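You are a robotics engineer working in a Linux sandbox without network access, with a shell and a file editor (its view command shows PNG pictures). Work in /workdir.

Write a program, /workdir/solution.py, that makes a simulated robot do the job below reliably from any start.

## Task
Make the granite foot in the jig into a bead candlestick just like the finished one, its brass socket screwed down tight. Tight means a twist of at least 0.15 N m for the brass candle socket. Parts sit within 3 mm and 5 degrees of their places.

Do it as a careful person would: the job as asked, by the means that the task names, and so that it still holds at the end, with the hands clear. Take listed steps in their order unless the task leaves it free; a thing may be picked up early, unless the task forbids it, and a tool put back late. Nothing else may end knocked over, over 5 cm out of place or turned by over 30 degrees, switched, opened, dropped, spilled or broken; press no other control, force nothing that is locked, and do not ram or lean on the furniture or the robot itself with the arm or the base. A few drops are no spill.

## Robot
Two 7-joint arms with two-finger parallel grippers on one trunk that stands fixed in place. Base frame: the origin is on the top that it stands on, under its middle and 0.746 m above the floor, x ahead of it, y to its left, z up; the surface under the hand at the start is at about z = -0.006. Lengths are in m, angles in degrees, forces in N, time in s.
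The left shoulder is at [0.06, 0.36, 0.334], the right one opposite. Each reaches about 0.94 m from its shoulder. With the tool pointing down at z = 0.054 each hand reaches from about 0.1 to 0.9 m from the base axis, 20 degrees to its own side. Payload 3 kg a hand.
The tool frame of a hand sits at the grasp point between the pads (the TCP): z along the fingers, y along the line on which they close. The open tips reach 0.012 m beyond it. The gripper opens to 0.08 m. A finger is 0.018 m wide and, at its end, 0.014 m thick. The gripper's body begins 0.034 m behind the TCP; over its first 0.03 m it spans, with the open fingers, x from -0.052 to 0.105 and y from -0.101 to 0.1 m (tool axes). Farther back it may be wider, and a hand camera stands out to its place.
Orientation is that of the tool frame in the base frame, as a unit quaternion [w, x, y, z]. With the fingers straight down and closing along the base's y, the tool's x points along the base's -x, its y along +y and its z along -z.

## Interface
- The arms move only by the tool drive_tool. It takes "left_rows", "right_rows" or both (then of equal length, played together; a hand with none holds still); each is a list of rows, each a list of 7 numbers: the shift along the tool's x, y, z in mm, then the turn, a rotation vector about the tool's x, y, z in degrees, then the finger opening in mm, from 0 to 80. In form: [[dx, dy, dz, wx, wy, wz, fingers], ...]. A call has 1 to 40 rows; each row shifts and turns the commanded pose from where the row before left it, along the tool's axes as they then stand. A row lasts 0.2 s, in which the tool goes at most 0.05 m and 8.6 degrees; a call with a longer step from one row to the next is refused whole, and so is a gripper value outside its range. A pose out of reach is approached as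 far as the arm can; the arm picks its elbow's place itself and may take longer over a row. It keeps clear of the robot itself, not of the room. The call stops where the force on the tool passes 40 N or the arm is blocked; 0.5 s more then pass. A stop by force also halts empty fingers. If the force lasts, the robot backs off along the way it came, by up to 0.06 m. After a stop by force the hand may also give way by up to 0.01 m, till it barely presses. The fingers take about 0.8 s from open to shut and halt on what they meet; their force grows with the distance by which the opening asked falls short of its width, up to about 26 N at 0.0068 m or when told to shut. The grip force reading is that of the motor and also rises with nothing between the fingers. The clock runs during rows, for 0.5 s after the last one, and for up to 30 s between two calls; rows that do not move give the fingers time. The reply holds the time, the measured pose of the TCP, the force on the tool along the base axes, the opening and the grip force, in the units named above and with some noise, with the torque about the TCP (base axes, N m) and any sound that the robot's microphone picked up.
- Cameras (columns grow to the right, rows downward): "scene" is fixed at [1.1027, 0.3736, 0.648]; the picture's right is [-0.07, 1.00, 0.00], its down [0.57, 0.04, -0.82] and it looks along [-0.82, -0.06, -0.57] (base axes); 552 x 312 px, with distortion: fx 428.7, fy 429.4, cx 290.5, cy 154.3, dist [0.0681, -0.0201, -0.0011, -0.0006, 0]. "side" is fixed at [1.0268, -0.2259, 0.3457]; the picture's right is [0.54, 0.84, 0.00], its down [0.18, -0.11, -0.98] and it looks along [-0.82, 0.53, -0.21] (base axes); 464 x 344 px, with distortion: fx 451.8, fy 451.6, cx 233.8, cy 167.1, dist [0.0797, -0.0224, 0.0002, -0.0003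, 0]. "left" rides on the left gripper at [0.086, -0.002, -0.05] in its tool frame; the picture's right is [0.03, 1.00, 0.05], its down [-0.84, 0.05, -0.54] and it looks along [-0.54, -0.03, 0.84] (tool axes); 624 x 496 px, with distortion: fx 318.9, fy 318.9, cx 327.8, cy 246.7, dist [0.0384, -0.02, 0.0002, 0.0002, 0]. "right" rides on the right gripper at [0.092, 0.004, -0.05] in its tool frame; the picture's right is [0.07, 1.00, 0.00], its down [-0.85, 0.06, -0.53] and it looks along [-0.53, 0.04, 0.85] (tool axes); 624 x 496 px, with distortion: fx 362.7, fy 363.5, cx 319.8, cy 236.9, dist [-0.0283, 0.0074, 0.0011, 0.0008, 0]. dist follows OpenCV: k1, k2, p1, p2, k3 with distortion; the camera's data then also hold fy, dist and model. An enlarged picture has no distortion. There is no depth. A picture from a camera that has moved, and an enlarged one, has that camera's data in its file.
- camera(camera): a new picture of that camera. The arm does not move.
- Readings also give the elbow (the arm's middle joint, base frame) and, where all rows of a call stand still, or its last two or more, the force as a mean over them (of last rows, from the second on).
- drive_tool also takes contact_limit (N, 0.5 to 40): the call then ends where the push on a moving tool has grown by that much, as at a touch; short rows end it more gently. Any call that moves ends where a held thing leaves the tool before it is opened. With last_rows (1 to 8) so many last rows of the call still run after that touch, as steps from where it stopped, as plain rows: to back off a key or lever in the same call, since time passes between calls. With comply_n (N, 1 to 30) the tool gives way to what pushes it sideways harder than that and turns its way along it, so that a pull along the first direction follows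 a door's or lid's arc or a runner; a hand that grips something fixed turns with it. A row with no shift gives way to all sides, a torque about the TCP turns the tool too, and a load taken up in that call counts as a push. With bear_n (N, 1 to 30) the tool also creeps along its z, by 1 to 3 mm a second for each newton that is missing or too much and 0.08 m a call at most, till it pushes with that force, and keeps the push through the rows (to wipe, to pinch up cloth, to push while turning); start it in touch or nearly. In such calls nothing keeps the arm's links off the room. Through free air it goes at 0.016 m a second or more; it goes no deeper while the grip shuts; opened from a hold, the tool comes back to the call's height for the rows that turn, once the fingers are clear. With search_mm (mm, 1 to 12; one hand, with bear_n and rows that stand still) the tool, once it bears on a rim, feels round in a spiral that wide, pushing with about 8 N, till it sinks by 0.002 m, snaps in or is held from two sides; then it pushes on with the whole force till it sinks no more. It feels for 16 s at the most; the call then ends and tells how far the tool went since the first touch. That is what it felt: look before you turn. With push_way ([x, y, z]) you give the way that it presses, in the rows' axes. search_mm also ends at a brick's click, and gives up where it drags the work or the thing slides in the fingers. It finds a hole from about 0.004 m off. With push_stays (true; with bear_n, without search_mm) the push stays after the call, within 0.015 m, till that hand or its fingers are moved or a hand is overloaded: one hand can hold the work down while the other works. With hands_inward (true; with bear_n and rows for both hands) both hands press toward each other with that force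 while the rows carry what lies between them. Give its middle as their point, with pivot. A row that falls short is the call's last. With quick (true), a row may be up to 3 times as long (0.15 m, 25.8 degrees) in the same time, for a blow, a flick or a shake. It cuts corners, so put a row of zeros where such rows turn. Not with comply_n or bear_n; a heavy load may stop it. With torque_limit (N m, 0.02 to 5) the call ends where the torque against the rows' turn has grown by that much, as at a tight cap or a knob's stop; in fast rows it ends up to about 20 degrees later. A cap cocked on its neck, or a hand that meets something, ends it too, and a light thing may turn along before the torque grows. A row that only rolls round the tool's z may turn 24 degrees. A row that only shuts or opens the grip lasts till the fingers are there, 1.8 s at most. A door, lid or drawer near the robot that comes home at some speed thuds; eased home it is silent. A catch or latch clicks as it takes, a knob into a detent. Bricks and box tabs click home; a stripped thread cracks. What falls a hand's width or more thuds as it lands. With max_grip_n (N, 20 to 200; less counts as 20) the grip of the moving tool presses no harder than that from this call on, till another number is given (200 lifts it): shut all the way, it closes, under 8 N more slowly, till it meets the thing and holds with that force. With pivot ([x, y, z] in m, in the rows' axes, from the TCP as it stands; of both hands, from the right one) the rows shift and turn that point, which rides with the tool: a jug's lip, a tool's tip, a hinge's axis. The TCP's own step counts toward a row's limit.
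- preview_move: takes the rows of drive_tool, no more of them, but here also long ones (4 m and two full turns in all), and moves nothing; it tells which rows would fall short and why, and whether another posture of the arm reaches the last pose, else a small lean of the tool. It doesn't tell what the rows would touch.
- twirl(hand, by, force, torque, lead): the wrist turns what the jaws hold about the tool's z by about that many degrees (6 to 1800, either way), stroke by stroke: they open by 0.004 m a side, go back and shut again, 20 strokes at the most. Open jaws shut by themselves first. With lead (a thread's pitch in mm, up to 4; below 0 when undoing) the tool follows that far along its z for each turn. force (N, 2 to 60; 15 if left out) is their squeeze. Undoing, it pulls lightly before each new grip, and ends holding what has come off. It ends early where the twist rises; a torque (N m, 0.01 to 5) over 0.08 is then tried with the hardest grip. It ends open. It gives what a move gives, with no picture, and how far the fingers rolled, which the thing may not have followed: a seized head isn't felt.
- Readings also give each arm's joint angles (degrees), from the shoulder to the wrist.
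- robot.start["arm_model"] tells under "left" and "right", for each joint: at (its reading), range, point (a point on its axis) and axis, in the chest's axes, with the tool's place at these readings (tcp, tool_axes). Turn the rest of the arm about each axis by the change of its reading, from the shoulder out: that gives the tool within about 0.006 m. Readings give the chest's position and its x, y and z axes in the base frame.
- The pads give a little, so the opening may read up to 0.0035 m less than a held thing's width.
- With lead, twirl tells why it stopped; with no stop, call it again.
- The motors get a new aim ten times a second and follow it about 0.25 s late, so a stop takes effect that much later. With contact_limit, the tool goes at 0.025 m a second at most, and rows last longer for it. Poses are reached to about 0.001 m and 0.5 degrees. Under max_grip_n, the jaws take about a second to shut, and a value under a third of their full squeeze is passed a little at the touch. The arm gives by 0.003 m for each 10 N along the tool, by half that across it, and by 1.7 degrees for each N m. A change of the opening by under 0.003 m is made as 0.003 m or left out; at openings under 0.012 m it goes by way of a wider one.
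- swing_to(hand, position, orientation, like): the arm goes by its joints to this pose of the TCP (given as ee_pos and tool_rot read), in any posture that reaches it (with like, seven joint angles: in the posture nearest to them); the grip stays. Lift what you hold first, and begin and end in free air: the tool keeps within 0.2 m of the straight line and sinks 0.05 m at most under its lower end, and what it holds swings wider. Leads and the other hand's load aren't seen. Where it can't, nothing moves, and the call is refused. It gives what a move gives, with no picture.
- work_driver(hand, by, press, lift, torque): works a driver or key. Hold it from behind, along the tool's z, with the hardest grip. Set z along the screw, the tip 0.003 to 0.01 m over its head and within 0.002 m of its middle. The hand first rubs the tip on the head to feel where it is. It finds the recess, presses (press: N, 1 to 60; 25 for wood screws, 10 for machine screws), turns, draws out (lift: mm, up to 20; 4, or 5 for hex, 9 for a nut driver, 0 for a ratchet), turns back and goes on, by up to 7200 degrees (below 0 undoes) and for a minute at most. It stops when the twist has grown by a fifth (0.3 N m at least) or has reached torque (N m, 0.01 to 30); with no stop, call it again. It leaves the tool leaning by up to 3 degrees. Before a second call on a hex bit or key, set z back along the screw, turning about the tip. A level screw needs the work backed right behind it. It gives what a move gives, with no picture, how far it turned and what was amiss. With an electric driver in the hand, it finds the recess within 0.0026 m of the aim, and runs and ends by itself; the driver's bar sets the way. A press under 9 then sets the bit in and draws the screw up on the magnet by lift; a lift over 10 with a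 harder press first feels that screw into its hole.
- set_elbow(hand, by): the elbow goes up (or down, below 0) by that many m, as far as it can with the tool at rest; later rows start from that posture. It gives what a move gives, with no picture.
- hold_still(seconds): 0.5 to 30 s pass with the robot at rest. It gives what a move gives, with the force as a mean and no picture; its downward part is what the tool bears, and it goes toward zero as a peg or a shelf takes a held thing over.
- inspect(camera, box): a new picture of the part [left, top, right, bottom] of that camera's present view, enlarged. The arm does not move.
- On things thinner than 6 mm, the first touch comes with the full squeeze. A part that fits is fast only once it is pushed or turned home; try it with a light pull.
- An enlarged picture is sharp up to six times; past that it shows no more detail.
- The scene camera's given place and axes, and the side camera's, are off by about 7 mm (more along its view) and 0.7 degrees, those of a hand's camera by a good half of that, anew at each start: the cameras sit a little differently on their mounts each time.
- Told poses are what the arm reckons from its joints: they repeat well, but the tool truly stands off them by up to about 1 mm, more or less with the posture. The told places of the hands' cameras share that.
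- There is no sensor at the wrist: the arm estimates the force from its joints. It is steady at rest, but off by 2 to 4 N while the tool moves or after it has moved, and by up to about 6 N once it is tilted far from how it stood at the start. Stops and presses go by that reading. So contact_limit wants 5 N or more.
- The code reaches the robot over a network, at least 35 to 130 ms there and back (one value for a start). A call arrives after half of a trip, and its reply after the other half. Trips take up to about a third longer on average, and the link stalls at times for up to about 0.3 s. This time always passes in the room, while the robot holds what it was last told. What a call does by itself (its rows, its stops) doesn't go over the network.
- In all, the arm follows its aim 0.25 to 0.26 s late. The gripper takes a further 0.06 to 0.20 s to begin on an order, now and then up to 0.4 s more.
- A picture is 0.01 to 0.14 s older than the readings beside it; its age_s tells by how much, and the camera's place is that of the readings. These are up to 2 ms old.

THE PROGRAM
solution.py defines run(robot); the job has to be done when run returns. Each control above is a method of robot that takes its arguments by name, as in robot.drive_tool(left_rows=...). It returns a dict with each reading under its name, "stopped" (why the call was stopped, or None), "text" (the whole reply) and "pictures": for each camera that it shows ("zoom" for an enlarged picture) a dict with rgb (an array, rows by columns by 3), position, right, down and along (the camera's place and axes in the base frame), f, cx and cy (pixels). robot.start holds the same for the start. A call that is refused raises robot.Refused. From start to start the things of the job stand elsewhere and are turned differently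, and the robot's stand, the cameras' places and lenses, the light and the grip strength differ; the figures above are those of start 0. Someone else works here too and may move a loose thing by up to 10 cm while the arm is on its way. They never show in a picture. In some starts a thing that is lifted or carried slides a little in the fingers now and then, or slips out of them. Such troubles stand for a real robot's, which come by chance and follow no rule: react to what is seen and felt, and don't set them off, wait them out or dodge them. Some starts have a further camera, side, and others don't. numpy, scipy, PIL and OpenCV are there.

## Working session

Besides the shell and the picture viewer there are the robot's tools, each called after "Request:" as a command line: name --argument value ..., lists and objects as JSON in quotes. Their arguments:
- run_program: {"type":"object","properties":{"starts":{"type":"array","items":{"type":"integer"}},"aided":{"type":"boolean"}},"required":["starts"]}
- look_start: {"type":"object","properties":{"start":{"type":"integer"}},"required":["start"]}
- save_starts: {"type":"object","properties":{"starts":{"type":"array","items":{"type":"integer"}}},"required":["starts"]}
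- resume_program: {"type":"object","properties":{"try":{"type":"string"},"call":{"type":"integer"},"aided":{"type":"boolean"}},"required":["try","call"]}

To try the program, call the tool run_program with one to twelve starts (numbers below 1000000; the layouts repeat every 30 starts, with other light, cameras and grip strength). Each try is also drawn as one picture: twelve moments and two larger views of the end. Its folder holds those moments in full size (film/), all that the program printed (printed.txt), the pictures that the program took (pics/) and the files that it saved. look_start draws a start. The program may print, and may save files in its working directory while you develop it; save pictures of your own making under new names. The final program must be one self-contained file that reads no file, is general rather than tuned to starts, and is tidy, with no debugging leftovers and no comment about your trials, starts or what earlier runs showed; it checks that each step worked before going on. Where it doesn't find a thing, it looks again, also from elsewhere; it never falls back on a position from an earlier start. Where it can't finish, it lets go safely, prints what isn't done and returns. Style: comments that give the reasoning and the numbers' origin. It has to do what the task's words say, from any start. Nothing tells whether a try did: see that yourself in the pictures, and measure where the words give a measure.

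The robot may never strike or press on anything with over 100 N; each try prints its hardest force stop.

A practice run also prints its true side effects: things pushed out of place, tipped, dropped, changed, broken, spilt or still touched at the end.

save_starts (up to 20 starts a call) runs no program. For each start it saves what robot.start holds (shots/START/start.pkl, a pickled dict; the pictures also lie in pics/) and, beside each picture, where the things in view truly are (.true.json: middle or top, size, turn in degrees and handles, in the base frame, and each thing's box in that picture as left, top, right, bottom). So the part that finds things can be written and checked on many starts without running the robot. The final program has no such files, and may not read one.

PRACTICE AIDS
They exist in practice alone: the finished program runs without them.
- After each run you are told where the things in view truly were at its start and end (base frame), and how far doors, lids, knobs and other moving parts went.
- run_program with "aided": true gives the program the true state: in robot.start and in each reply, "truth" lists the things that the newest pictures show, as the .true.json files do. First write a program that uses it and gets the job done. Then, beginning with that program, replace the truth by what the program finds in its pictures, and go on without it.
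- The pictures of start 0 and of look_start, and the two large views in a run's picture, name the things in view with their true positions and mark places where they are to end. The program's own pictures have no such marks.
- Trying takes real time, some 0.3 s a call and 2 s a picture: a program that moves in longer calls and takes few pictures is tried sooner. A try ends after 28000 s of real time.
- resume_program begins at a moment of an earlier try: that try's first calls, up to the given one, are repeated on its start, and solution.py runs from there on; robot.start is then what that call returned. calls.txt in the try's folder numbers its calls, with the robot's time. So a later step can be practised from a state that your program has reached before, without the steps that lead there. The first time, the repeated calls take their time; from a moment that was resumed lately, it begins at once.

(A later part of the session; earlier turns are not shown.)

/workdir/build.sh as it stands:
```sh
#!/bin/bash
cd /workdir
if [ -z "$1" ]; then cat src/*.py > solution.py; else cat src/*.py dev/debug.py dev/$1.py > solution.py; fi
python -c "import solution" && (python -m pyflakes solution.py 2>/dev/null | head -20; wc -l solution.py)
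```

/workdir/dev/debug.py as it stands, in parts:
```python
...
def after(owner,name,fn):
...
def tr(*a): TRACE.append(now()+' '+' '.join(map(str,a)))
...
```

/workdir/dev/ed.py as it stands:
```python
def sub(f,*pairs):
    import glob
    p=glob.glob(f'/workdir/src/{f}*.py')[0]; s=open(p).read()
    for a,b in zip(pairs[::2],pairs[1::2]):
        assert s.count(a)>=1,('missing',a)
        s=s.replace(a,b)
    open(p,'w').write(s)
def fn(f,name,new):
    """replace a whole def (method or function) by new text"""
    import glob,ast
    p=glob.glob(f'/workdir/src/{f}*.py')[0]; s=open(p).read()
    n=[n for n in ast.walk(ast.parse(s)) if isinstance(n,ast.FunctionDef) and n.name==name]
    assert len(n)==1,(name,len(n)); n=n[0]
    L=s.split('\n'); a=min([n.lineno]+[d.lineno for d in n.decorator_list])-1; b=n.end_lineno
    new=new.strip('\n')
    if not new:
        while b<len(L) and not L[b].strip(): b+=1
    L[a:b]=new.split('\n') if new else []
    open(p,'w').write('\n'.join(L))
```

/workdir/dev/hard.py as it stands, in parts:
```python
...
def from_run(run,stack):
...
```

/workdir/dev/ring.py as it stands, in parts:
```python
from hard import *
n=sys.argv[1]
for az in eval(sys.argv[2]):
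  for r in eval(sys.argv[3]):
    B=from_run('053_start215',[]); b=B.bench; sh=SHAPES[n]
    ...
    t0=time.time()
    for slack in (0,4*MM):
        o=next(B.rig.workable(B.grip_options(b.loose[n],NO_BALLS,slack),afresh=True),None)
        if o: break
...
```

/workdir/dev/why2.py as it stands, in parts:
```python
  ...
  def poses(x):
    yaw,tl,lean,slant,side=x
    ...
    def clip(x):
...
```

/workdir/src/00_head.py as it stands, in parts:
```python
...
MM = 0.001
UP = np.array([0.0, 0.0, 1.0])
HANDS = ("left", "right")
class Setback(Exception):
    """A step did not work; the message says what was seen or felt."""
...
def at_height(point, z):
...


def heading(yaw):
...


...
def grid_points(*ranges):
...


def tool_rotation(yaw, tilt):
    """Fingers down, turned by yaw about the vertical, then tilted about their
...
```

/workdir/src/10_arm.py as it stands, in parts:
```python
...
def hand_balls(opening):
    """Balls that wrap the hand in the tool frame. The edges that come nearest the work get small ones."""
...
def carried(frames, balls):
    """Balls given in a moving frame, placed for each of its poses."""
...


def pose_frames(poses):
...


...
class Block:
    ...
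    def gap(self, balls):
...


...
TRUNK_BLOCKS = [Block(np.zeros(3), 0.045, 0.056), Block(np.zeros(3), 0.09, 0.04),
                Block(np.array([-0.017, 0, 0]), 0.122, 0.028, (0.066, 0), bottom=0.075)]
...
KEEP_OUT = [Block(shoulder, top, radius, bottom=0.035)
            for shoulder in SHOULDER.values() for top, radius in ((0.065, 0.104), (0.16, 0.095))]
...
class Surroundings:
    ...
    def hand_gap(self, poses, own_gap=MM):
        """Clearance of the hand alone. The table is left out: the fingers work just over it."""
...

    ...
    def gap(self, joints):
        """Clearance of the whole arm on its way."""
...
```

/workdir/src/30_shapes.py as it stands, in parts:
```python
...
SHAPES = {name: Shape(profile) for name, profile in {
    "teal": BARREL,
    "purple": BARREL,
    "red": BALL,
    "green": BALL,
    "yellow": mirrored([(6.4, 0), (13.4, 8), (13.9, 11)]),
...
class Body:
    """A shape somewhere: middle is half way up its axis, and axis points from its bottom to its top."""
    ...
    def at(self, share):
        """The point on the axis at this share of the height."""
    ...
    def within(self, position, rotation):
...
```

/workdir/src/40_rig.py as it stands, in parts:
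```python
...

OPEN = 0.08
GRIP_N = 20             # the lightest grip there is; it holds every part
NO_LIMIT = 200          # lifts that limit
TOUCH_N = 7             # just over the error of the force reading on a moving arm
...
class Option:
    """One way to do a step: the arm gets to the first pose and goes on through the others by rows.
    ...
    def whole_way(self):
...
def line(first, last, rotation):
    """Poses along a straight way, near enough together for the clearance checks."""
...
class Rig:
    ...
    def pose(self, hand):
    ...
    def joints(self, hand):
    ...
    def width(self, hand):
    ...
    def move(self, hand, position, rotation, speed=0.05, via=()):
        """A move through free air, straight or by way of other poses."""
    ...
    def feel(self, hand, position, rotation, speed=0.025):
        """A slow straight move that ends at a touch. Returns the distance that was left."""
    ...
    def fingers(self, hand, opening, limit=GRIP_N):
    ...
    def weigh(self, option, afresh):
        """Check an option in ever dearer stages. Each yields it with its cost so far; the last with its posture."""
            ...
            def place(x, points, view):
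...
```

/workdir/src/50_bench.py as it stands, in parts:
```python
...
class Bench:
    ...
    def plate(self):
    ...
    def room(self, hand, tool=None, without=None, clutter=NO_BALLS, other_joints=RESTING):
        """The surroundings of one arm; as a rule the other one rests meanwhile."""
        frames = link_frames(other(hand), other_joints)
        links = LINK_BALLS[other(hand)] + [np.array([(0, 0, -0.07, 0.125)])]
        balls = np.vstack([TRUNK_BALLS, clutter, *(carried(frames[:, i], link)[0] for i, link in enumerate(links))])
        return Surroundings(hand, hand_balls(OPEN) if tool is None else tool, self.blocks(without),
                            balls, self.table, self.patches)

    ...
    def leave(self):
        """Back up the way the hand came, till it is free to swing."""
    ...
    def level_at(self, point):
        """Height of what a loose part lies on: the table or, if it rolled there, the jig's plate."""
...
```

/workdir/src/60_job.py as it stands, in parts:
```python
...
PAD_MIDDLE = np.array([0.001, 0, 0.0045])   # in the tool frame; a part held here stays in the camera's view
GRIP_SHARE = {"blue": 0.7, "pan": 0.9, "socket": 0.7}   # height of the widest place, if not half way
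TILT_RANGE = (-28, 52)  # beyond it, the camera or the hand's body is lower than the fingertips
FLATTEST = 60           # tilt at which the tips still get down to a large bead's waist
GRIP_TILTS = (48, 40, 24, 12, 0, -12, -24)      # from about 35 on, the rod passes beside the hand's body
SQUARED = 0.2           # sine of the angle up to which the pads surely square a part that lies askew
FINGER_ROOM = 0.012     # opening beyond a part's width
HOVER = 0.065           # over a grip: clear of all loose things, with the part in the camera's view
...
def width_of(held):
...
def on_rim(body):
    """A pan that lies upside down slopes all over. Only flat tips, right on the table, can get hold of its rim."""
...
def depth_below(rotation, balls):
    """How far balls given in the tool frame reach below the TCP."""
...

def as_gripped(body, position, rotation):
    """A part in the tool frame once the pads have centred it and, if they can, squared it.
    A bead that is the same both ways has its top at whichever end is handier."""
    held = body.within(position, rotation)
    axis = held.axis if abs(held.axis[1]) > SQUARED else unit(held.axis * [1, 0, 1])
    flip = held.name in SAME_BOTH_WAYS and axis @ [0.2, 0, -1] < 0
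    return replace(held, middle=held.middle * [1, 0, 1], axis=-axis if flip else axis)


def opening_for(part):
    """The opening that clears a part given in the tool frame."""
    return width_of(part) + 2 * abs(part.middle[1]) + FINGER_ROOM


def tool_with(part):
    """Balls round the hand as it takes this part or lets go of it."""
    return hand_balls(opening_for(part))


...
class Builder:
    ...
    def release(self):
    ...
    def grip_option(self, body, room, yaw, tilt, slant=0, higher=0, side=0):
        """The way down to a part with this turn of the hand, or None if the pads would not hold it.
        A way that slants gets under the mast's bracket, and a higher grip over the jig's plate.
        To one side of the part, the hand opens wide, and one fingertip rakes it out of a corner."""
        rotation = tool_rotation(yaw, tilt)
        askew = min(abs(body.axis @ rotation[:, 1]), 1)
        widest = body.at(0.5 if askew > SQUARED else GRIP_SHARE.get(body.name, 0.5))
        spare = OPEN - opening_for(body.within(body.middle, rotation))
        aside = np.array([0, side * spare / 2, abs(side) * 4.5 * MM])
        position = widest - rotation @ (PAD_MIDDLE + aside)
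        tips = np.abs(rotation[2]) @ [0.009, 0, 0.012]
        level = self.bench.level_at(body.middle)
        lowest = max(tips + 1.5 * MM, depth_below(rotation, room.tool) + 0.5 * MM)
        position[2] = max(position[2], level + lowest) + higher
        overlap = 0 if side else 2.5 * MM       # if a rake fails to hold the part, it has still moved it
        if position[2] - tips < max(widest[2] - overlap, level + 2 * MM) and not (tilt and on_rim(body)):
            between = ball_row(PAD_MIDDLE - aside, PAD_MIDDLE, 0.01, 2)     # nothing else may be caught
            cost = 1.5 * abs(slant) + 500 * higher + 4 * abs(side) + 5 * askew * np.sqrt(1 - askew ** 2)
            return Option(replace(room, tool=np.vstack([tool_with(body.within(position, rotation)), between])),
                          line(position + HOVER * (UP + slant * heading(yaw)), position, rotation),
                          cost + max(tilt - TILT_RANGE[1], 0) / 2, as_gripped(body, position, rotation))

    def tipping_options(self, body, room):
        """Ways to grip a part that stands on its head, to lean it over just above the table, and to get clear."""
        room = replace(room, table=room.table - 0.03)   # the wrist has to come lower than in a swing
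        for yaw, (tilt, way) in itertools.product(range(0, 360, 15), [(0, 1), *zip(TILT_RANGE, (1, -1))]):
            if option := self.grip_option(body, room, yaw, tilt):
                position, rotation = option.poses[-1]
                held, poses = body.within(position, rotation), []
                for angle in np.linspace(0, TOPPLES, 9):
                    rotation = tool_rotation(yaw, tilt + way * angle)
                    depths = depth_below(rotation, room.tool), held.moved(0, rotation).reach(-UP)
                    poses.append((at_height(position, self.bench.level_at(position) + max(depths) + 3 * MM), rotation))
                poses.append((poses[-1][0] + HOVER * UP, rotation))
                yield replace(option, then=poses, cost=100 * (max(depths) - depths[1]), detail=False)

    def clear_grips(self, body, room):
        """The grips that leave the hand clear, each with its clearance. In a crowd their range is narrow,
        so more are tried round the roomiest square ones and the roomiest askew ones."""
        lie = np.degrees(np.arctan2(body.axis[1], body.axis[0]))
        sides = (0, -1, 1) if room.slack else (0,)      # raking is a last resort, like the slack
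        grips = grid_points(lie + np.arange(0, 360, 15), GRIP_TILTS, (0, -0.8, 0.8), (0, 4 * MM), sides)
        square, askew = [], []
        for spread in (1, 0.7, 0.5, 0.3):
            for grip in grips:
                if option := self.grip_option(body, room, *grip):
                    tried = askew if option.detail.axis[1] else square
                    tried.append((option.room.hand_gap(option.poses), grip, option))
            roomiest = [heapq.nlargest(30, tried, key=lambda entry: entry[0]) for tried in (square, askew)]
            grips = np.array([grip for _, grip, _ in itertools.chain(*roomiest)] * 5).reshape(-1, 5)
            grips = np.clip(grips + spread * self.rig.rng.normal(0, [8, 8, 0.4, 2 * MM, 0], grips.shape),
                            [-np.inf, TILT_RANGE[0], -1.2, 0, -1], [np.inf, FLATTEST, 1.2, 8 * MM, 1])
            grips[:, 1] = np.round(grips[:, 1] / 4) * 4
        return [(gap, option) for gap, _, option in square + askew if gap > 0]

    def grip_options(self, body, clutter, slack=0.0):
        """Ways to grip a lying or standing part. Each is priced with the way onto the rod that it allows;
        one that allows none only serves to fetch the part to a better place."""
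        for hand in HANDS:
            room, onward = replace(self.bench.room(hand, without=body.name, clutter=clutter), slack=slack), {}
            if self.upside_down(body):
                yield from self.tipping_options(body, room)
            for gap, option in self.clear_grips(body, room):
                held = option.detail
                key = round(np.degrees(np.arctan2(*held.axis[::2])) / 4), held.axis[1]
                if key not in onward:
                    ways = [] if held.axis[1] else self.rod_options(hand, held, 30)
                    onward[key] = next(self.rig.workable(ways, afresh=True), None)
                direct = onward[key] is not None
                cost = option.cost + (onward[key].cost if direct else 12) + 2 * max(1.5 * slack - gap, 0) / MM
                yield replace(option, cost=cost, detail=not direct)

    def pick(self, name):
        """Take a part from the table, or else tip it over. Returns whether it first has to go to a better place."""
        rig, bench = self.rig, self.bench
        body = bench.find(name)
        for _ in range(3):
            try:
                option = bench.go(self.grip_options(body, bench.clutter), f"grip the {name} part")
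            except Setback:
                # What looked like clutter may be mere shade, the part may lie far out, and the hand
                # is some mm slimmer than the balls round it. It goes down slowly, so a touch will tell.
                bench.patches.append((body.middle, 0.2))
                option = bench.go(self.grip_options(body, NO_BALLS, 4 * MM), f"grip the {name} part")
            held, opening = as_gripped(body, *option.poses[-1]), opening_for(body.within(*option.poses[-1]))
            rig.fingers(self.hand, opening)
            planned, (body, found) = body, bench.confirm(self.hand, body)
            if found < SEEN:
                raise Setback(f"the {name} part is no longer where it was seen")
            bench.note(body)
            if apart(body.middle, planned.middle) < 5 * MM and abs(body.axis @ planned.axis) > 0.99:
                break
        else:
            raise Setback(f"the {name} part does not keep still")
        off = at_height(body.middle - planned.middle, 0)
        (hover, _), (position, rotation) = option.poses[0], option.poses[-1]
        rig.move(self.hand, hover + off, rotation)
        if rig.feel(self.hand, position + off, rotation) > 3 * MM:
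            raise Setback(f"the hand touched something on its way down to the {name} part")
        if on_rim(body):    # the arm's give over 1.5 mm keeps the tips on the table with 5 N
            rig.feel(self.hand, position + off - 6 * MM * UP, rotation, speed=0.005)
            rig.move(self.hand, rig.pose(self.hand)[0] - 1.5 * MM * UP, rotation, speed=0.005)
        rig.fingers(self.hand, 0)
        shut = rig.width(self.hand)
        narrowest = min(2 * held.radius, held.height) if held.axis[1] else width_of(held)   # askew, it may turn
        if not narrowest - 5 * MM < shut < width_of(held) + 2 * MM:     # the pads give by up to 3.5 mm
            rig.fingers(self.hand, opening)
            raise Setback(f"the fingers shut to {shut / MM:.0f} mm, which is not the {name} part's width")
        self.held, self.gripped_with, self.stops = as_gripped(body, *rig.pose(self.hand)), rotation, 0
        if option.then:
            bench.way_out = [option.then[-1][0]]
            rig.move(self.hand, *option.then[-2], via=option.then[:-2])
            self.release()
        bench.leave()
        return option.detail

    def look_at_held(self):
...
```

```bash
cd /workdir/dev && cat > e.py <<'EOF'
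from ed import *
fn('60','grip_option','''
    def grip_option(self, body, room, yaw, tilt, slant=0, higher=0):
        """The way down to a part with this turn of the hand, or None if the pads would not hold it.
        A way that slants gets under the mast's bracket, and a higher grip over the jig's plate."""
        rotation = tool_rotation(yaw, tilt)
        askew = min(abs(body.axis @ rotation[:, 1]), 1)
        widest = body.at(0.5 if askew > SQUARED else GRIP_SHARE.get(body.name, 0.5))
        position = widest - rotation @ PAD_MIDDLE
        level = self.bench.level_at(body.middle)
        position[2] = max(position[2], level + least_height(rotation)) + higher
        low_enough = position[2] - tips_below(rotation) < max(widest[2] - 2.5 * MM, level + 2 * MM)
        if low_enough and not (tilt and on_rim(body)):
            held = as_gripped(body, position, rotation)
            cost = 1.5 * abs(slant) + 500 * higher + 5 * askew * np.sqrt(1 - askew ** 2)
            return Option(replace(room, tool=np.vstack([tool_with(held), [*PAD_MIDDLE, 0.01]])),
                          line(position + HOVER * (UP + slant * heading(yaw)), position, rotation),
                          cost + max(tilt - TILT_RANGE[1], 0) / 2, held)

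    def raking_options(self, body, room):
        """Ways to rake a part out of a corner: the open hand comes down with one fingertip beside it,
        then moves sideways. They cost more than a grip that fetches it."""
        for yaw, tilt, slant, side in grid_points(range(0, 360, 8), (0, *TILT_RANGE, FLATTEST), (0, -1.3, 1.3), (-1, 1)):
            rotation = tool_rotation(yaw, tilt)
            spare = OPEN - opening_for(body.within(body.middle, rotation))
            position = at_height(body.middle + rotation @ [0, side * spare / 2, -0.008],
                                 self.bench.level_at(body.middle) + least_height(rotation))
            end = position + side * HOVER * rotation[:, 1]
            tool = np.vstack([room.tool, [*body.within(position, rotation).middle, 0.01]])
            yield Option(replace(room, tool=tool),
                         line(position + HOVER * (UP + slant * heading(yaw)), position, rotation), 15, "rake",
                         line(position, end, rotation)[1:] + [(end + HOVER * (UP + slant * heading(yaw)), rotation)])
''')
fn('60','clear_grips','''
    def clear_grips(self, body, room):
        """The grips that leave the hand clear, each with its clearance. In a crowd their range is narrow,
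        so more are tried round the roomiest square ones and the roomiest askew ones."""
        lie = np.degrees(np.arctan2(body.axis[1], body.axis[0]))
        grips = grid_points(lie + np.arange(0, 360, 15), GRIP_TILTS, (0, -0.8, 0.8), (0, 4 * MM))
        square, askew = [], []
        for spread in (1, 0.7, 0.5, 0.3):
            for grip in grips:
                if option := self.grip_option(body, room, *grip):
                    tried = askew if option.detail.axis[1] else square
                    tried.append((option.room.hand_gap(option.poses), grip, option))
            roomiest = [heapq.nlargest(30, tried, key=lambda entry: entry[0]) for tried in (square, askew)]
            grips = np.array([grip for _, grip, _ in itertools.chain(*roomiest)] * 5).reshape(-1, 4)
            grips = np.clip(grips + spread * self.rig.rng.normal(0, [8, 8, 0.4, 2 * MM], grips.shape),
                            [-np.inf, TILT_RANGE[0], -1.2, 0], [np.inf, FLATTEST, 1.2, 8 * MM])
            grips[:, 1] = np.round(grips[:, 1] / 4) * 4
        return [(gap, option) for gap, _, option in square + askew if gap > 0]
''')
sub('60', '''def as_gripped(body''', '''def tips_below(rotation):
    return np.abs(rotation[2]) @ [0.009, 0, 0.012]


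def least_height(rotation):
    """Of the TCP over a surface that the hand is not to touch."""
    return max(tips_below(rotation) + 1.5 * MM, depth_below(rotation, OPEN_HAND) + 0.5 * MM)


def as_gripped(body''',
'''cost=100 * (max(depths) - depths[1]), detail=False)''', '''cost=100 * (max(depths) - depths[1]), detail="tip")''',
'''        one that allows none only serves to fetch the part to a better place."""
        for hand in HANDS:
            room, onward = replace(self.bench.room(hand, without=body.name, clutter=clutter), slack=slack), {}
''', '''        one that allows none only serves to fetch the part to a better place.
        Slack is a last resort, and raking comes in with it."""
        for hand in HANDS:
            room, onward = self.bench.room(hand, without=body.name, clutter=clutter), {}
            if slack:
                yield from self.raking_options(body, room)
                room = replace(room, slack=slack)
''',
'''detail=not direct)''', '''detail="thread" if direct else "fetch")''',
'''"""Take a part from the table, or else tip it over. Returns whether it first has to go to a better place."""''',
'''"""Take a part from the table, or else tip it over or rake it out.
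        Returns whether it has to be put down in a better place before it can go onto the rod."""''',
'''        if on_rim(body):    # the arm's give over 1.5 mm keeps the tips on the table with 5 N
            rig.feel(self.hand, position + off - 6 * MM * UP, rotation, speed=0.005)
            rig.move(self.hand, rig.pose(self.hand)[0] - 1.5 * MM * UP, rotation, speed=0.005)
        rig.fingers(self.hand, 0)
        shut = rig.width(self.hand)
        narrowest = min(2 * held.radius, held.height) if held.axis[1] else width_of(held)   # askew, it may turn
        if not narrowest - 5 * MM < shut < width_of(held) + 2 * MM:     # the pads give by up to 3.5 mm
            rig.fingers(self.hand, opening)
            raise Setback(f"the fingers shut to {shut / MM:.0f} mm, which is not the {name} part's width")
        self.held, self.gripped_with, self.stops = as_gripped(body, *rig.pose(self.hand)), rotation, 0
        if option.then:
            bench.way_out = [option.then[-1][0]]
            rig.move(self.hand, *option.then[-2], via=option.then[:-2])
            self.release()
        bench.leave()
        return option.detail
''', '''        if option.detail == "rake":
            bench.way_out = [option.then[-1][0]]
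            rig.feel(self.hand, *option.then[-2])
        else:
            self.shut_on(body)
        if option.detail == "tip":
            bench.way_out = [option.then[-1][0]]
            rig.move(self.hand, *option.then[-2], via=option.then[:-2])
            self.release()
        bench.leave()
        return option.detail == "fetch"

    def shut_on(self, body):
        rig, hand = self.rig, self.hand
        (position, rotation), opening = rig.pose(hand), rig.opening[hand]
        if on_rim(body):    # the arm's give over 1.5 mm keeps the tips on the table with 5 N
            rig.feel(hand, position - 6 * MM * UP, rotation, speed=0.005)
            rig.move(hand, rig.pose(hand)[0] - 1.5 * MM * UP, rotation, speed=0.005)
        rig.fingers(hand, 0)
        held, shut = as_gripped(body, *rig.pose(hand)), rig.width(hand)
        narrowest = min(2 * held.radius, held.height) if held.axis[1] else width_of(held)   # askew, it may turn
        if not narrowest - 5 * MM < shut < width_of(held) + 2 * MM:     # the pads give by up to 3.5 mm
            rig.fingers(hand, opening)
            raise Setback(f"the fingers shut to {shut / MM:.0f} mm, which is not the {body.name} part's width")
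        self.held, self.gripped_with, self.stops = held, rotation, 0
''',
'''            held, opening = as_gripped(body, *option.poses[-1]), opening_for(body.within(*option.poses[-1]))
            rig.fingers(self.hand, opening)
''', '''            held = as_gripped(body, *option.poses[-1])
            rig.fingers(self.hand, OPEN if option.detail == "rake" else width_of(held) + FINGER_ROOM)
''',
'''spare = OPEN - opening_for(body.within(body.middle, rotation))''', '''spare = OPEN - FINGER_ROOM - width_of(body.within(body.middle, rotation))''')
fn('60','opening_for','')
fn('60','tool_with','''
def tool_with(held):
    """Balls round the hand as it lets go of this part."""
    return hand_balls(width_of(held) + FINGER_ROOM)
''')
sub('40','''OPEN = 0.08
''','''OPEN = 0.08
OPEN_HAND = hand_balls(OPEN)
''')
sub('50','hand_balls(OPEN) if tool','OPEN_HAND if tool')
EOF
PYTHONPATH=. python e.py; cat >> debug.py <<'EOF'
after(Rig,'feel',lambda r,s,h,*a,**k:r>3*MM and tr('!! feel left %.1f'%(r*1e3),s.joints(h).round(),' '.join(l for l in s.reading['text'].split('\n') if not l.startswith(('left_','right_','chest','t:')))[:300]))
EOF
(python ring.py yellow "[30]" "[92,96,100,104,110,118]" > o1.txt 2>&1 &  python ring.py pan "[30,80]" "[108,115,122]" > o2.txt 2>&1; wait); cat o1.txt o2.txt; cd ..; ./build.sh res; awk 'length > 120' src/*.py
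```

```text
30 92 NONE 16s
30 96 NONE 16s
30 100 left slack c21.4 tilt 60 in tool [ -7. -20.  12.] rTCP 111 gap -1.2 [ 28  52  40 103  39  50  52] 16s
30 104 right slack c17.1 tilt 60 in tool [ -7. -20.  12.] rTCP 112 gap 0.5 [ 33  15   1 152   2  73   1] 17s
30 110 right slack c15.6 tilt 60 in tool [ -7. -20.  12.] rTCP 118 gap 6.4 [ 33  16   1 150   2  74   1] 17s
30 118 right  c6.7 tilt 56 in tool [-4.  0.  8.] rTCP 122 gap 5.7 [ 46   9  -3 162  -7  65  -2] 6s
30 108 right slack c16.2 tilt 60 in tool [-12.  -7.  15.] rTCP 115 gap 3.4 [ 28  15   4 151   0  74   1] 16s
30 115 right  c7.6 tilt 56 in tool [-8.  0. 11.] rTCP 119 gap 3.1 [ 46   9  -8 163  -3  65  -2] 6s
30 122 left  c7.4 tilt 56 in tool [-8.  0. 11.] rTCP 126 gap 9.1 [ 60  33  11 119 106  37  31] 6s
80 108 right slack c16.5 tilt 60 in tool [-12.   7.  15.] rTCP 114 gap 2.6 [ 68   8   5 152   1  80   1] 16s
80 115 left  c10.2 tilt 56 in tool [-8.  0. 11.] rTCP 119 gap 2.6 [ 62  26  13 133 113  39  22] 6s
80 122 right  c5.2 tilt 56 in tool [-8.  0. 11.] rTCP 126 gap 10.1 [ 72   8   1 163   5  65   1] 7s
2362 solution.py
        for yaw, tilt, slant, side in grid_points(range(0, 360, 8), (0, *TILT_RANGE, FLATTEST), (0, -1.3, 1.3), (-1, 1)):
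```

```bash
cd /workdir/dev && cat > e.py <<'EOF'
from ed import *
fn('60','raking_options','''
    def raking_options(self, body, room):
        """Ways to rake a part out of a corner: the open hand comes down with one fingertip beside it,
        then moves sideways. They cost more than a grip that fetches it."""
        tilts, level = (0, *TILT_RANGE, FLATTEST), self.bench.level_at(body.middle)
        for yaw, tilt, slant, side in itertools.product(range(0, 360, 6), tilts, (0, -1.4, 1.4), (-1, 1)):
            rotation, above = tool_rotation(yaw, tilt), HOVER * (UP + slant * heading(yaw))
            spare = OPEN - FINGER_ROOM - width_of(body.within(body.middle, rotation))
            first = at_height(body.middle + rotation @ [0, side * spare / 2, -0.008], level + least_height(rotation))
            last = first + rotation @ [0, side * 0.065, 0]
            tool = np.vstack([OPEN_HAND, [*body.within(first, rotation).middle, 0.01]])
            yield Option(replace(room, tool=tool), line(first + above, first, rotation), 15, "rake",
                         line(first, last, rotation)[1:] + [(last + above, rotation)])
''')
EOF
PYTHONPATH=. python e.py; cd ..; ./build.sh res; awk 'length > 120' src/*.py
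```

```text
2361 solution.py
```

Request:
resume_program --try "052_start215" --call 207 --aided true

```text
start 215: the program ran to its end; ended at 534 s after 68 calls; force stops 0; side effects: none; picture: runs/060_start215/film.png
truly, at the start (base frame, m): teal clay bead middle [0.339, -0.428, 0.006], turned 91.0 degrees; cream clay bead middle [0.318, -0.337, 0.003], turned 48.0 degrees; red clay bead middle [0.604, -0.156, 0.008], turned 114.0 degrees; yellow clay bead middle [0.234, -0.289, 0.004], turned 27.0 degrees; blue clay bead middle [0.221, -0.191, 0.004], turned -14.0 degrees; enamel drip pan middle [0.432, -0.056, -0.001], turned 94.0 degrees; brass candle socket middle [0.266, -0.174, 0.007], turned 141.0 degrees; finished candlestick middle [0.492, -0.491, 0.083], turned 180.0 degrees; sample sign middle [0.399, -0.536, 0.011], turned 126.0 degrees; granite foot middle [0.401, -0.248, 0.08], turned 142.0 degrees; green clay bead middle [0.549, -0.318, 0.008], turned 148.0 degrees; purple clay bead middle [0.655, -0.391, 0.006], turned 125.0 degrees
truly, at the end (base frame, m): teal clay bead middle [0.401, -0.248, 0.041], turned 63.0 degrees; cream clay bead middle [0.401, -0.248, 0.064], turned 93.0 degrees; red clay bead middle [0.402, -0.248, 0.088], turned 44.0 degrees; yellow clay bead middle [0.147, -0.311, 0.004], turned 28.0 degrees; blue clay bead middle [0.221, -0.191, 0.004], turned -14.0 degrees; enamel drip pan middle [0.432, -0.056, -0.001], turned 94.0 degrees; brass candle socket middle [0.266, -0.174, 0.007], turned 141.0 degrees
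Setback: could not get into place to grip the yellow part: no posture is clear.
Setback: could not get into place to grip the yellow part: no posture is clear.
Setback: could not get into place to grip the yellow part: no posture is clear.
Setback: could not get into place to grip the yellow part: no posture is clear.
Setback: could not get into place to grip the yellow part: no posture is clear.
Traceback (most recent call last):
  File "solution.py", line 2358, in _run
    try: exec(cfg['do'],{**globals(),**locals()})
         ~~~~^^^^^^^^^^^^^^^^^^^^^^^^^^^^^^^^^^^^
  File "<string>", line 1, in <module>
  File "solution.py", line 2280, in wrapped
    r=old(*a,**k)
  File "solution.py", line 2121, in add
    raise GivenUp(f"the {name} part could not be put on")
<run_path>.GivenUp: the yellow part could not be put on
real 285 cpu 156 534/51
```

```bash
cd /workdir/dev; cat > best.py <<'EOF'
from hard import *
B=from_run('053_start215',['teal','cream','red']); b=B.bench; n='yellow'; sh=SHAPES[n]
body=Body(n,sh,np.array([.1476,-.3112,b.table+sh.height*b.scale/2]),UP,b.scale)
b.loose={n:body,'blue':Body('blue',SHAPES['blue'],np.array([.221,-.191,.006]),UP,b.scale),'socket':Body('socket',SHAPES['socket'],np.array([.266,-.174,.009]),-heading(141),b.scale)}
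for hand in HANDS:
    room=b.room(hand,without=n)
    R=sorted(((o.room.hand_gap(o.whole_way()),i,o) for i,o in enumerate(B.raking_options(body,room))),reverse=True)[:5]
    for g,i,o in R:
        balls=carried(pose_frames(o.whole_way()),o.room.tool)
        print(hand,'%.1f'%(g*1e3),tilt(o),len(list(B.rig.weigh(o,True))),[(float(round(k.gap(balls).min()*1e3,1)),int(k.gap(balls).min(1).argmin()),tuple((o.room.tool[k.gap(balls).min(0).argmin()]*1e3).round().astype(int).tolist())) for k in TRUNK_BLOCKS[6:7]+KEEP_OUT[2:]])
EOF
python best.py
```

```text
left 1.2 60 1 [(7.8, 7, (-7, -20, 12, 10)), (5.7, 8, (0, -47, -2, 10)), (1.2, 6, (100, 0, -71, 24))]
left -0.7 60 1 [(6.1, 7, (-7, -20, 12, 10)), (5.5, 8, (0, -47, -2, 10)), (-0.7, 6, (100, 0, -71, 24))]
left -2.8 60 1 [(2.7, 8, (-7, -20, 12, 10)), (4.4, 9, (0, -50, -11, 10)), (-2.8, 6, (100, 0, -71, 24))]
left -3.1 60 1 [(-2.1, 6, (3, 47, 5, 8)), (-2.4, 5, (3, 47, 5, 8)), (3.7, 5, (3, 47, 5, 8))]
left -4.4 60 1 [(8.9, 6, (-7, -20, 12, 10)), (5.6, 7, (0, -47, -2, 10)), (2.9, 6, (100, 0, -71, 24))]
right 1.2 60 1 [(7.8, 7, (-7, -20, 12, 10)), (5.7, 8, (0, -47, -2, 10)), (1.2, 6, (100, 0, -71, 24))]
right -0.7 60 1 [(6.1, 7, (-7, -20, 12, 10)), (5.5, 8, (0, -47, -2, 10)), (-0.7, 6, (100, 0, -71, 24))]
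right -2.8 60 1 [(2.7, 8, (-7, -20, 12, 10)), (4.4, 9, (0, -50, -11, 10)), (-2.8, 6, (100, 0, -71, 24))]
right -3.1 60 1 [(-2.1, 6, (3, 47, 5, 8)), (-2.4, 5, (3, 47, 5, 8)), (3.7, 5, (3, 47, 5, 8))]
right -4.4 60 1 [(8.9, 6, (-7, -20, 12, 10)), (5.6, 7, (0, -47, -2, 10)), (2.9, 6, (100, 0, -71, 24))]
```

```bash
cd /workdir/dev && cat > e.py <<'EOF'
from ed import *
fn('60','raking_options','''
    def raking_options(self, body, room):
        """Ways to rake a part out of a corner: the open hand comes down with one fingertip beside it,
        then moves sideways. They cost more than a grip that fetches it."""
        level = self.bench.level_at(body.middle)
        tilts = [tilt for tilt in (0, *TILT_RANGE, FLATTEST - 4, FLATTEST)
                 if level + tips_gap(tool_rotation(0, tilt)) < body.middle[2] + 2.5 * MM]
        for yaw, tilt, slant, side in itertools.product(range(0, 360, 6), tilts, (0, 1.4), (-1, 1)):
            rotation, above = tool_rotation(yaw, tilt), HOVER * (UP + np.copysign(slant, tilt) * heading(yaw))
            spare = OPEN - FINGER_ROOM - width_of(body.within(body.middle, rotation))
            first = at_height(body.middle + rotation @ [0, side * spare / 2, -0.008],
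                              level + tips_gap(rotation) + tips_below(rotation))
            last = first + rotation @ [0, side * 0.055, 0]
            tool = np.vstack([OPEN_HAND, [*body.within(first, rotation).middle, 0.01]])
            yield Option(replace(room, tool=tool), line(first + above, first, rotation), 15, "rake",
                         line(first, last, rotation)[1:] + [(last + above, rotation)])
''')
fn('60','least_height','''
def tips_gap(rotation):
    """How near the fingertips may come to a surface that no part of the hand is to touch."""
    return max(depth_below(rotation, OPEN_HAND) - tips_below(rotation), MM) + 0.5 * MM
''')
sub('60','''        position[2] = max(position[2], level + least_height(rotation)) + higher
        low_enough = position[2] - tips_below(rotation) < max(widest[2] - 2.5 * MM, level + 2 * MM)
        if low_enough and not (tilt and on_rim(body)):
''','''        position[2] = max(position[2], level + tips_gap(rotation) + tips) + higher
        if position[2] - tips < max(widest[2] - 2.5 * MM, level + 2 * MM) and not (tilt and on_rim(body)):
''','''        position = widest - rotation @ PAD_MIDDLE
        level = self.bench.level_at(body.middle)
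''','''        position = widest - rotation @ PAD_MIDDLE
        level, tips = self.bench.level_at(body.middle), tips_below(rotation)
''',
'''FLATTEST = 60           # tilt at which the tips still get down to a large bead's waist''',
'''FLATTEST = 62           # tilt at which the tips still get down to a bead's waist''',
'''            grips = np.clip(grips + spread * self.rig.rng.normal(0, [8, 8, 0.4, 2 * MM], grips.shape),
                            [-np.inf, TILT_RANGE[0], -1.2, 0], [np.inf, FLATTEST, 1.2, 8 * MM])
            grips[:, 1] = np.round(grips[:, 1] / 4) * 4
''','''            grips += spread * self.rig.rng.normal(0, [8, 8, 0.4, 2 * MM], grips.shape)
            grips[:, 1] = np.round(grips[:, 1] / 4) * 4
            grips = np.clip(grips, [-np.inf, TILT_RANGE[0], -1.2, 0], [np.inf, FLATTEST, 1.2, 8 * MM])
''')
EOF
PYTHONPATH=. python e.py; python best.py | cut -c1-150; cd ..; ./build.sh res; awk 'length > 120' src/*.py
```

```text
left 3.5 62 4 [(7.8, 7, (-10, -20, 13, 10)), (3.7, 8, (0, -47, -2, 10)), (5.5, 6, (100, 0, -71, 24))]
left 3.4 62 4 [(5.9, 7, (-10, -20, 13, 10)), (3.4, 8, (0, -47, -2, 10)), (3.6, 6, (100, 0, -71, 24))]
left 1.6 62 1 [(2.8, 8, (-10, -20, 13, 10)), (2.9, 9, (0, -47, -2, 10)), (1.6, 6, (100, 0, -71, 24))]
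left -1.9 58 1 [(0.4, 6, (3, 47, 5, 8)), (1.1, 5, (3, 47, 5, 8)), (3.2, 6, (100, 0, -71, 24))]
left -2.1 62 1 [(-1.1, 8, (-10, -20, 13, 10)), (1.3, 9, (0, -50, -11, 10)), (-1.1, 7, (100, 0, -71, 24))]
right 3.5 62 4 [(7.8, 7, (-10, -20, 13, 10)), (3.7, 8, (0, -47, -2, 10)), (5.5, 6, (100, 0, -71, 24))]
right 3.4 62 4 [(5.9, 7, (-10, -20, 13, 10)), (3.4, 8, (0, -47, -2, 10)), (3.6, 6, (100, 0, -71, 24))]
right 1.6 62 1 [(2.8, 8, (-10, -20, 13, 10)), (2.9, 9, (0, -47, -2, 10)), (1.6, 6, (100, 0, -71, 24))]
right -1.9 58 1 [(0.4, 6, (3, 47, 5, 8)), (1.1, 5, (3, 47, 5, 8)), (3.2, 6, (100, 0, -71, 24))]
right -2.1 62 1 [(-1.1, 8, (-10, -20, 13, 10)), (1.3, 9, (0, -50, -11, 10)), (-1.1, 7, (100, 0, -71, 24))]
2363 solution.py
```

Request:
resume_program --try "052_start215" --call 207 --aided true

```text
start 215: the program ran to its end; ended at 702 s after 248 calls; force stops 0; side effects: none; picture: runs/061_start215/film.png
truly, at the start (base frame, m): teal clay bead middle [0.339, -0.428, 0.006], turned 91.0 degrees; cream clay bead middle [0.318, -0.337, 0.003], turned 48.0 degrees; red clay bead middle [0.604, -0.156, 0.008], turned 114.0 degrees; yellow clay bead middle [0.234, -0.289, 0.004], turned 27.0 degrees; blue clay bead middle [0.221, -0.191, 0.004], turned -14.0 degrees; enamel drip pan middle [0.432, -0.056, -0.001], turned 94.0 degrees; brass candle socket middle [0.266, -0.174, 0.007], turned 141.0 degrees; finished candlestick middle [0.492, -0.491, 0.083], turned 180.0 degrees; sample sign middle [0.399, -0.536, 0.011], turned 126.0 degrees; granite foot middle [0.401, -0.248, 0.08], turned 142.0 degrees; green clay bead middle [0.549, -0.318, 0.008], turned 148.0 degrees; purple clay bead middle [0.655, -0.391, 0.006], turned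 125.0 degrees
truly, at the end (base frame, m): teal clay bead middle [0.401, -0.248, 0.041], turned 63.0 degrees; cream clay bead middle [0.401, -0.248, 0.064], turned 93.0 degrees; red clay bead middle [0.402, -0.248, 0.088], turned 44.0 degrees; yellow clay bead middle [0.095, -0.265, 0.004], turned 55.0 degrees; blue clay bead middle [0.221, -0.191, 0.004], turned -14.0 degrees; enamel drip pan middle [0.432, -0.056, -0.001], turned 94.0 degrees; brass candle socket middle [0.266, -0.174, 0.007], turned 141.0 degrees
Setback: the right hand fell short of its aim.
Setback: the hand touched something on its way down to the yellow part.
Setback: did not find the yellow part.
Traceback (most recent call last):
  File "solution.py", line 2360, in _run
    try: exec(cfg['do'],{**globals(),**locals()})
         ~~~~^^^^^^^^^^^^^^^^^^^^^^^^^^^^^^^^^^^^
  File "<string>", line 1, in <module>
  File "solution.py", line 2282, in wrapped
    r=old(*a,**k)
  File "solution.py", line 2123, in add
    raise GivenUp(f"the {name} part could not be put on")
<run_path>.GivenUp: the yellow part could not be put on
real 481 cpu 181 702/170
```

```bash
cd /workdir && grep "went grip\|drive_tool\|!! \|cannot follow" runs/061_start215/trace.txt | grep -v "no posture is clear" | cut -c1-420 | head -30; grep "yellow at" runs/061_start215/trace.txt | grep "found 0.[5-9]" | cut -c1-150 | awk '!s[$1]++' | head -12
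```

```text
394/17 went grip the yellow part right cost 18.1 tilt 62 rake [ 34.  16.   3. 150.   0.  76.   1.] gap 3.2 
396/17   drive_tool fingers<pick at [ 214.5 -237.8   86. ] w 80.0 g 0.1 F [3.5, 1.9, 0.5]    
402/18   drive_tool feel<pick at [ 141.2 -290.1   22.3] w 80.0 g 0.0 F [4.4, 2.9, 0.4]    
404/18   drive_tool feel<pick at [ 128.8 -271.9   22.1] w 80.0 g 0.1 F [2.6, 2.9, -0.6] stopped in row 6 (right hand): the force on the tool changed by as muc   
404/18 !! feel left 32.2 [ 34.  25.   7. 161.   2.  56.   4.] right joints allow a turn about the tool's z of: [0.0, -20.0] stopped in row 6 (right hand): the force on the tool changed by as much as was asked; the commanded pose now lies on the row's line, as far along as the tool got
438/24 went grip the yellow part right cost 18.0 tilt 62 rake [ 40.  16.  -0. 150.   4.  76.   1.] gap 3.8 
439/24   drive_tool fingers<pick at [ 204.3 -223.1   85.9] w 80.0 g 0.0 F [2.2, 2.7, 0.1]    
447/25   drive_tool feel<pick at [ 130.3 -276.1   22. ] w 80.0 g 0.1 F [3.9, 2.3, -0.1]    
448/25   drive_tool feel<pick at [ 122.  -264.1   22.9] w 80.0 g 0.0 F [3.1, 2.7, -0.7] stopped in row 5 (right hand): the force on the tool changed by as muc   
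448/25 !! feel left 39.9 [ 71.  27. -19. 160.  22.  60. -11.] right joints allow a turn about the tool's z of: [0.0, -30.0] stopped in row 5 (right hand): the force on the tool changed by as much as was asked; the commanded pose now lies on the row's line, as far along as the tool got
449/25 !! move<leave the right hand fell short of its aim
449/25 !! call<swing swing_to was refused: it found no way there; nothing moved
449/25 !! missed swing right [ 52. -46.  -2. 157.  -6. 102.  -8.] now [ 71.  26. -19. 160.  22.  61. -10.]
449/25 !! travel<travel the right arm would not swing there
449/25 !! call<swing swing_to was refused: it found no way there; nothing moved
449/25 !! missed swing right [ 31. -46.  -1. 156.  -0. 103.   1.] now [ 71.  26. -19. 160.  22.  61. -10.]
449/25 !! travel<travel the right arm would not swing there
494/30 went grip the yellow part left cost 19.5 tilt 62 rake [ 46.  36.  18. 117.  76.  53.  34.] gap 3.1 
495/30   drive_tool fingers<pick at [ 197.  -214.3   85.6] w 80.0 g 0.1 F [1.9, 0.4, 0.8]    
501/31   drive_tool feel<pick at [ 134.  -260.2   32.1] w 80.0 g 0.0 F [3.7, -1.5, 0.2]    
501/31 !! feel left 17.7 [ 52.  47.  21. 109.  80.  46.  32.] left hand out of reach, approached as far as the arm can: row 20 (row 20: the arm would meet the robot's body; short by 0.003 m and 0.0 degrees) left joints allow a turn about the tool's z of: [0.0, -50.0]
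501/31 !! pick<add the hand touched something on its way down to the yellow part
544/36 went grip the yellow part right cost 19.6 tilt 62 rake [ 46.  16.  -0. 150.   4.  76.   1.] gap 3.4 
545/36   drive_tool fingers<pick at [ 189.8 -208.8   85.7] w 80.0 g 0.1 F [3.7, 0.9, 2.0]    
552/37   drive_tool feel<pick at [ 122.4 -268.8   19.5] w 80.0 g 0.0 F [4.3, 2.0, 2.3]    
555/37   drive_tool feel<pick at [  85.1 -228.4   22.6] w 80.0 g 0.1 F [2.8, 1.2, 2.5]    
695/170 !! find<pick did not find the yellow part
345/9 fit locate<fit_resting [8] found 0.81 yellow at [ 144.6 -311.3    6.3] axis [-0.  0.  1.] s 0.988 err [-2.4 -0.3  2.3]
367/17 fit locate<fit_resting [16] found 0.80 yellow at [ 147.5 -311.7    6.3] axis [-0.  0.  1.] s 0.988 err [ 0.5 -0.7  2.3]
396/18 fit locate<fit_resting [17] found 0.69 yellow at [ 148.  -310.4    6.3] axis [-0.  0.  1.] s 0.979 err [1.  0.6 2.3]
411/24 fit locate<fit_resting [23] found 0.82 yellow at [ 136.9 -297.2    6.3] axis [-0. -0.  1.] s 0.989 err [ 0.9 -0.2  2.3]
439/25 fit locate<fit_resting [24] found 0.67 yellow at [ 136.5 -296.5    6.3] axis [0. 0. 1.] s 0.978 err [0.5 0.5 2.3]
452/30 fit locate<fit_resting [29] found 0.81 yellow at [ 129.5 -288.8    6.3] axis [ 0. -0.  1.] s 0.990 err [-0.5  1.2  2.3]
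495/31 fit locate<fit_resting [30] found 0.71 yellow at [ 129.6 -289.4    6.3] axis [0.01 0.   1.  ] s 0.982 err [-0.4  0.6  2.3]
517/36 fit locate<fit_resting [35] found 0.82 yellow at [ 130.2 -289.6    6.3] axis [-0. -0.  1.] s 0.990 err [0.2 0.4 2.3]
545/37 fit locate<fit_resting [36] found 0.67 yellow at [ 130.6 -288.7    6.3] axis [0. 0. 1.] s 0.978 err [0.6 1.3 2.3]
```

```bash
cd /workdir
python - <<'EOF'
import glob,re,numpy as np
for f in sorted(glob.glob('/workdir/runs/0[456]*/trace.txt')):
    L=open(f).read().split('\n'); prev=None; went=''
    for i,l in enumerate(L):
        if ' went ' in l: went=l
        m=re.search(r'drive_tool (\S+) at \[(.*?)\].* F \[(.*?)\]',l)
        if not m: continue
        F=np.array(eval(m[3])); nxt=' '.join(L[i+1:i+3])
        if m[1].startswith('feel') and ('touched something' in nxt or 'past the rod' in nxt):
            print(f.split('/')[-2],m[1],'at',np.array(m[2].split(),float).round(),'F',F,'prev',prev,'stop' if 'stopped in' in l else 'NOSTOP',' '.join(went.split()[2:7]),re.search(r'tilt \S+',went)[0])
        prev=F
EOF
```

```text
044_start96 feel<put_on_rod at [229. -46. 162.] F [-1.3 -0.5  1.5] prev [-2.5 -1.7  2.5] stop put the pan part on tilt -24
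050_start114 feel<pick at [340. -64.  16.] F [-0.8  0.3  0.1] prev [-2.7 -1.3  0.7] stop grip the teal part right tilt 40
051_start120 feel<pick at [374. 378.  22.] F [-0.8 -1.1  0.7] prev [-0.4  0.1 -0.2] stop grip the socket part right tilt -20
051_start126 feel<put_on_rod at [230. -45. 160.] F [3.  0.2 0. ] prev [ 2.9 -0.4 -1.3] stop put the pan part on tilt -24
051_start126 feel<put_on_rod at [228. -50. 160.] F [ 3.8  0.  -1.2] prev [3.  0.2 0. ] stop put the pan part on tilt -24
059_start215 feel<pick at [ 180. -304.   34.] F [4.6 2.1 1.5] prev [4.7 2.1 0.9] NOSTOP grip the yellow part right tilt 60
059_start215 feel<pick at [ 178. -313.   32.] F [3.2 2.8 1.5] prev [3.5 1.4 0.5] NOSTOP grip the yellow part right tilt 60
059_start215 feel<pick at [ 154. -285.   34.] F [2.9 2.2 0.2] prev [5.  1.6 0.2] NOSTOP grip the yellow part right tilt 60
061_start215 feel<pick at [ 134. -260.   32.] F [ 3.7 -1.5  0.2] prev [1.9 0.4 0.8] NOSTOP grip the yellow part left tilt 62
```

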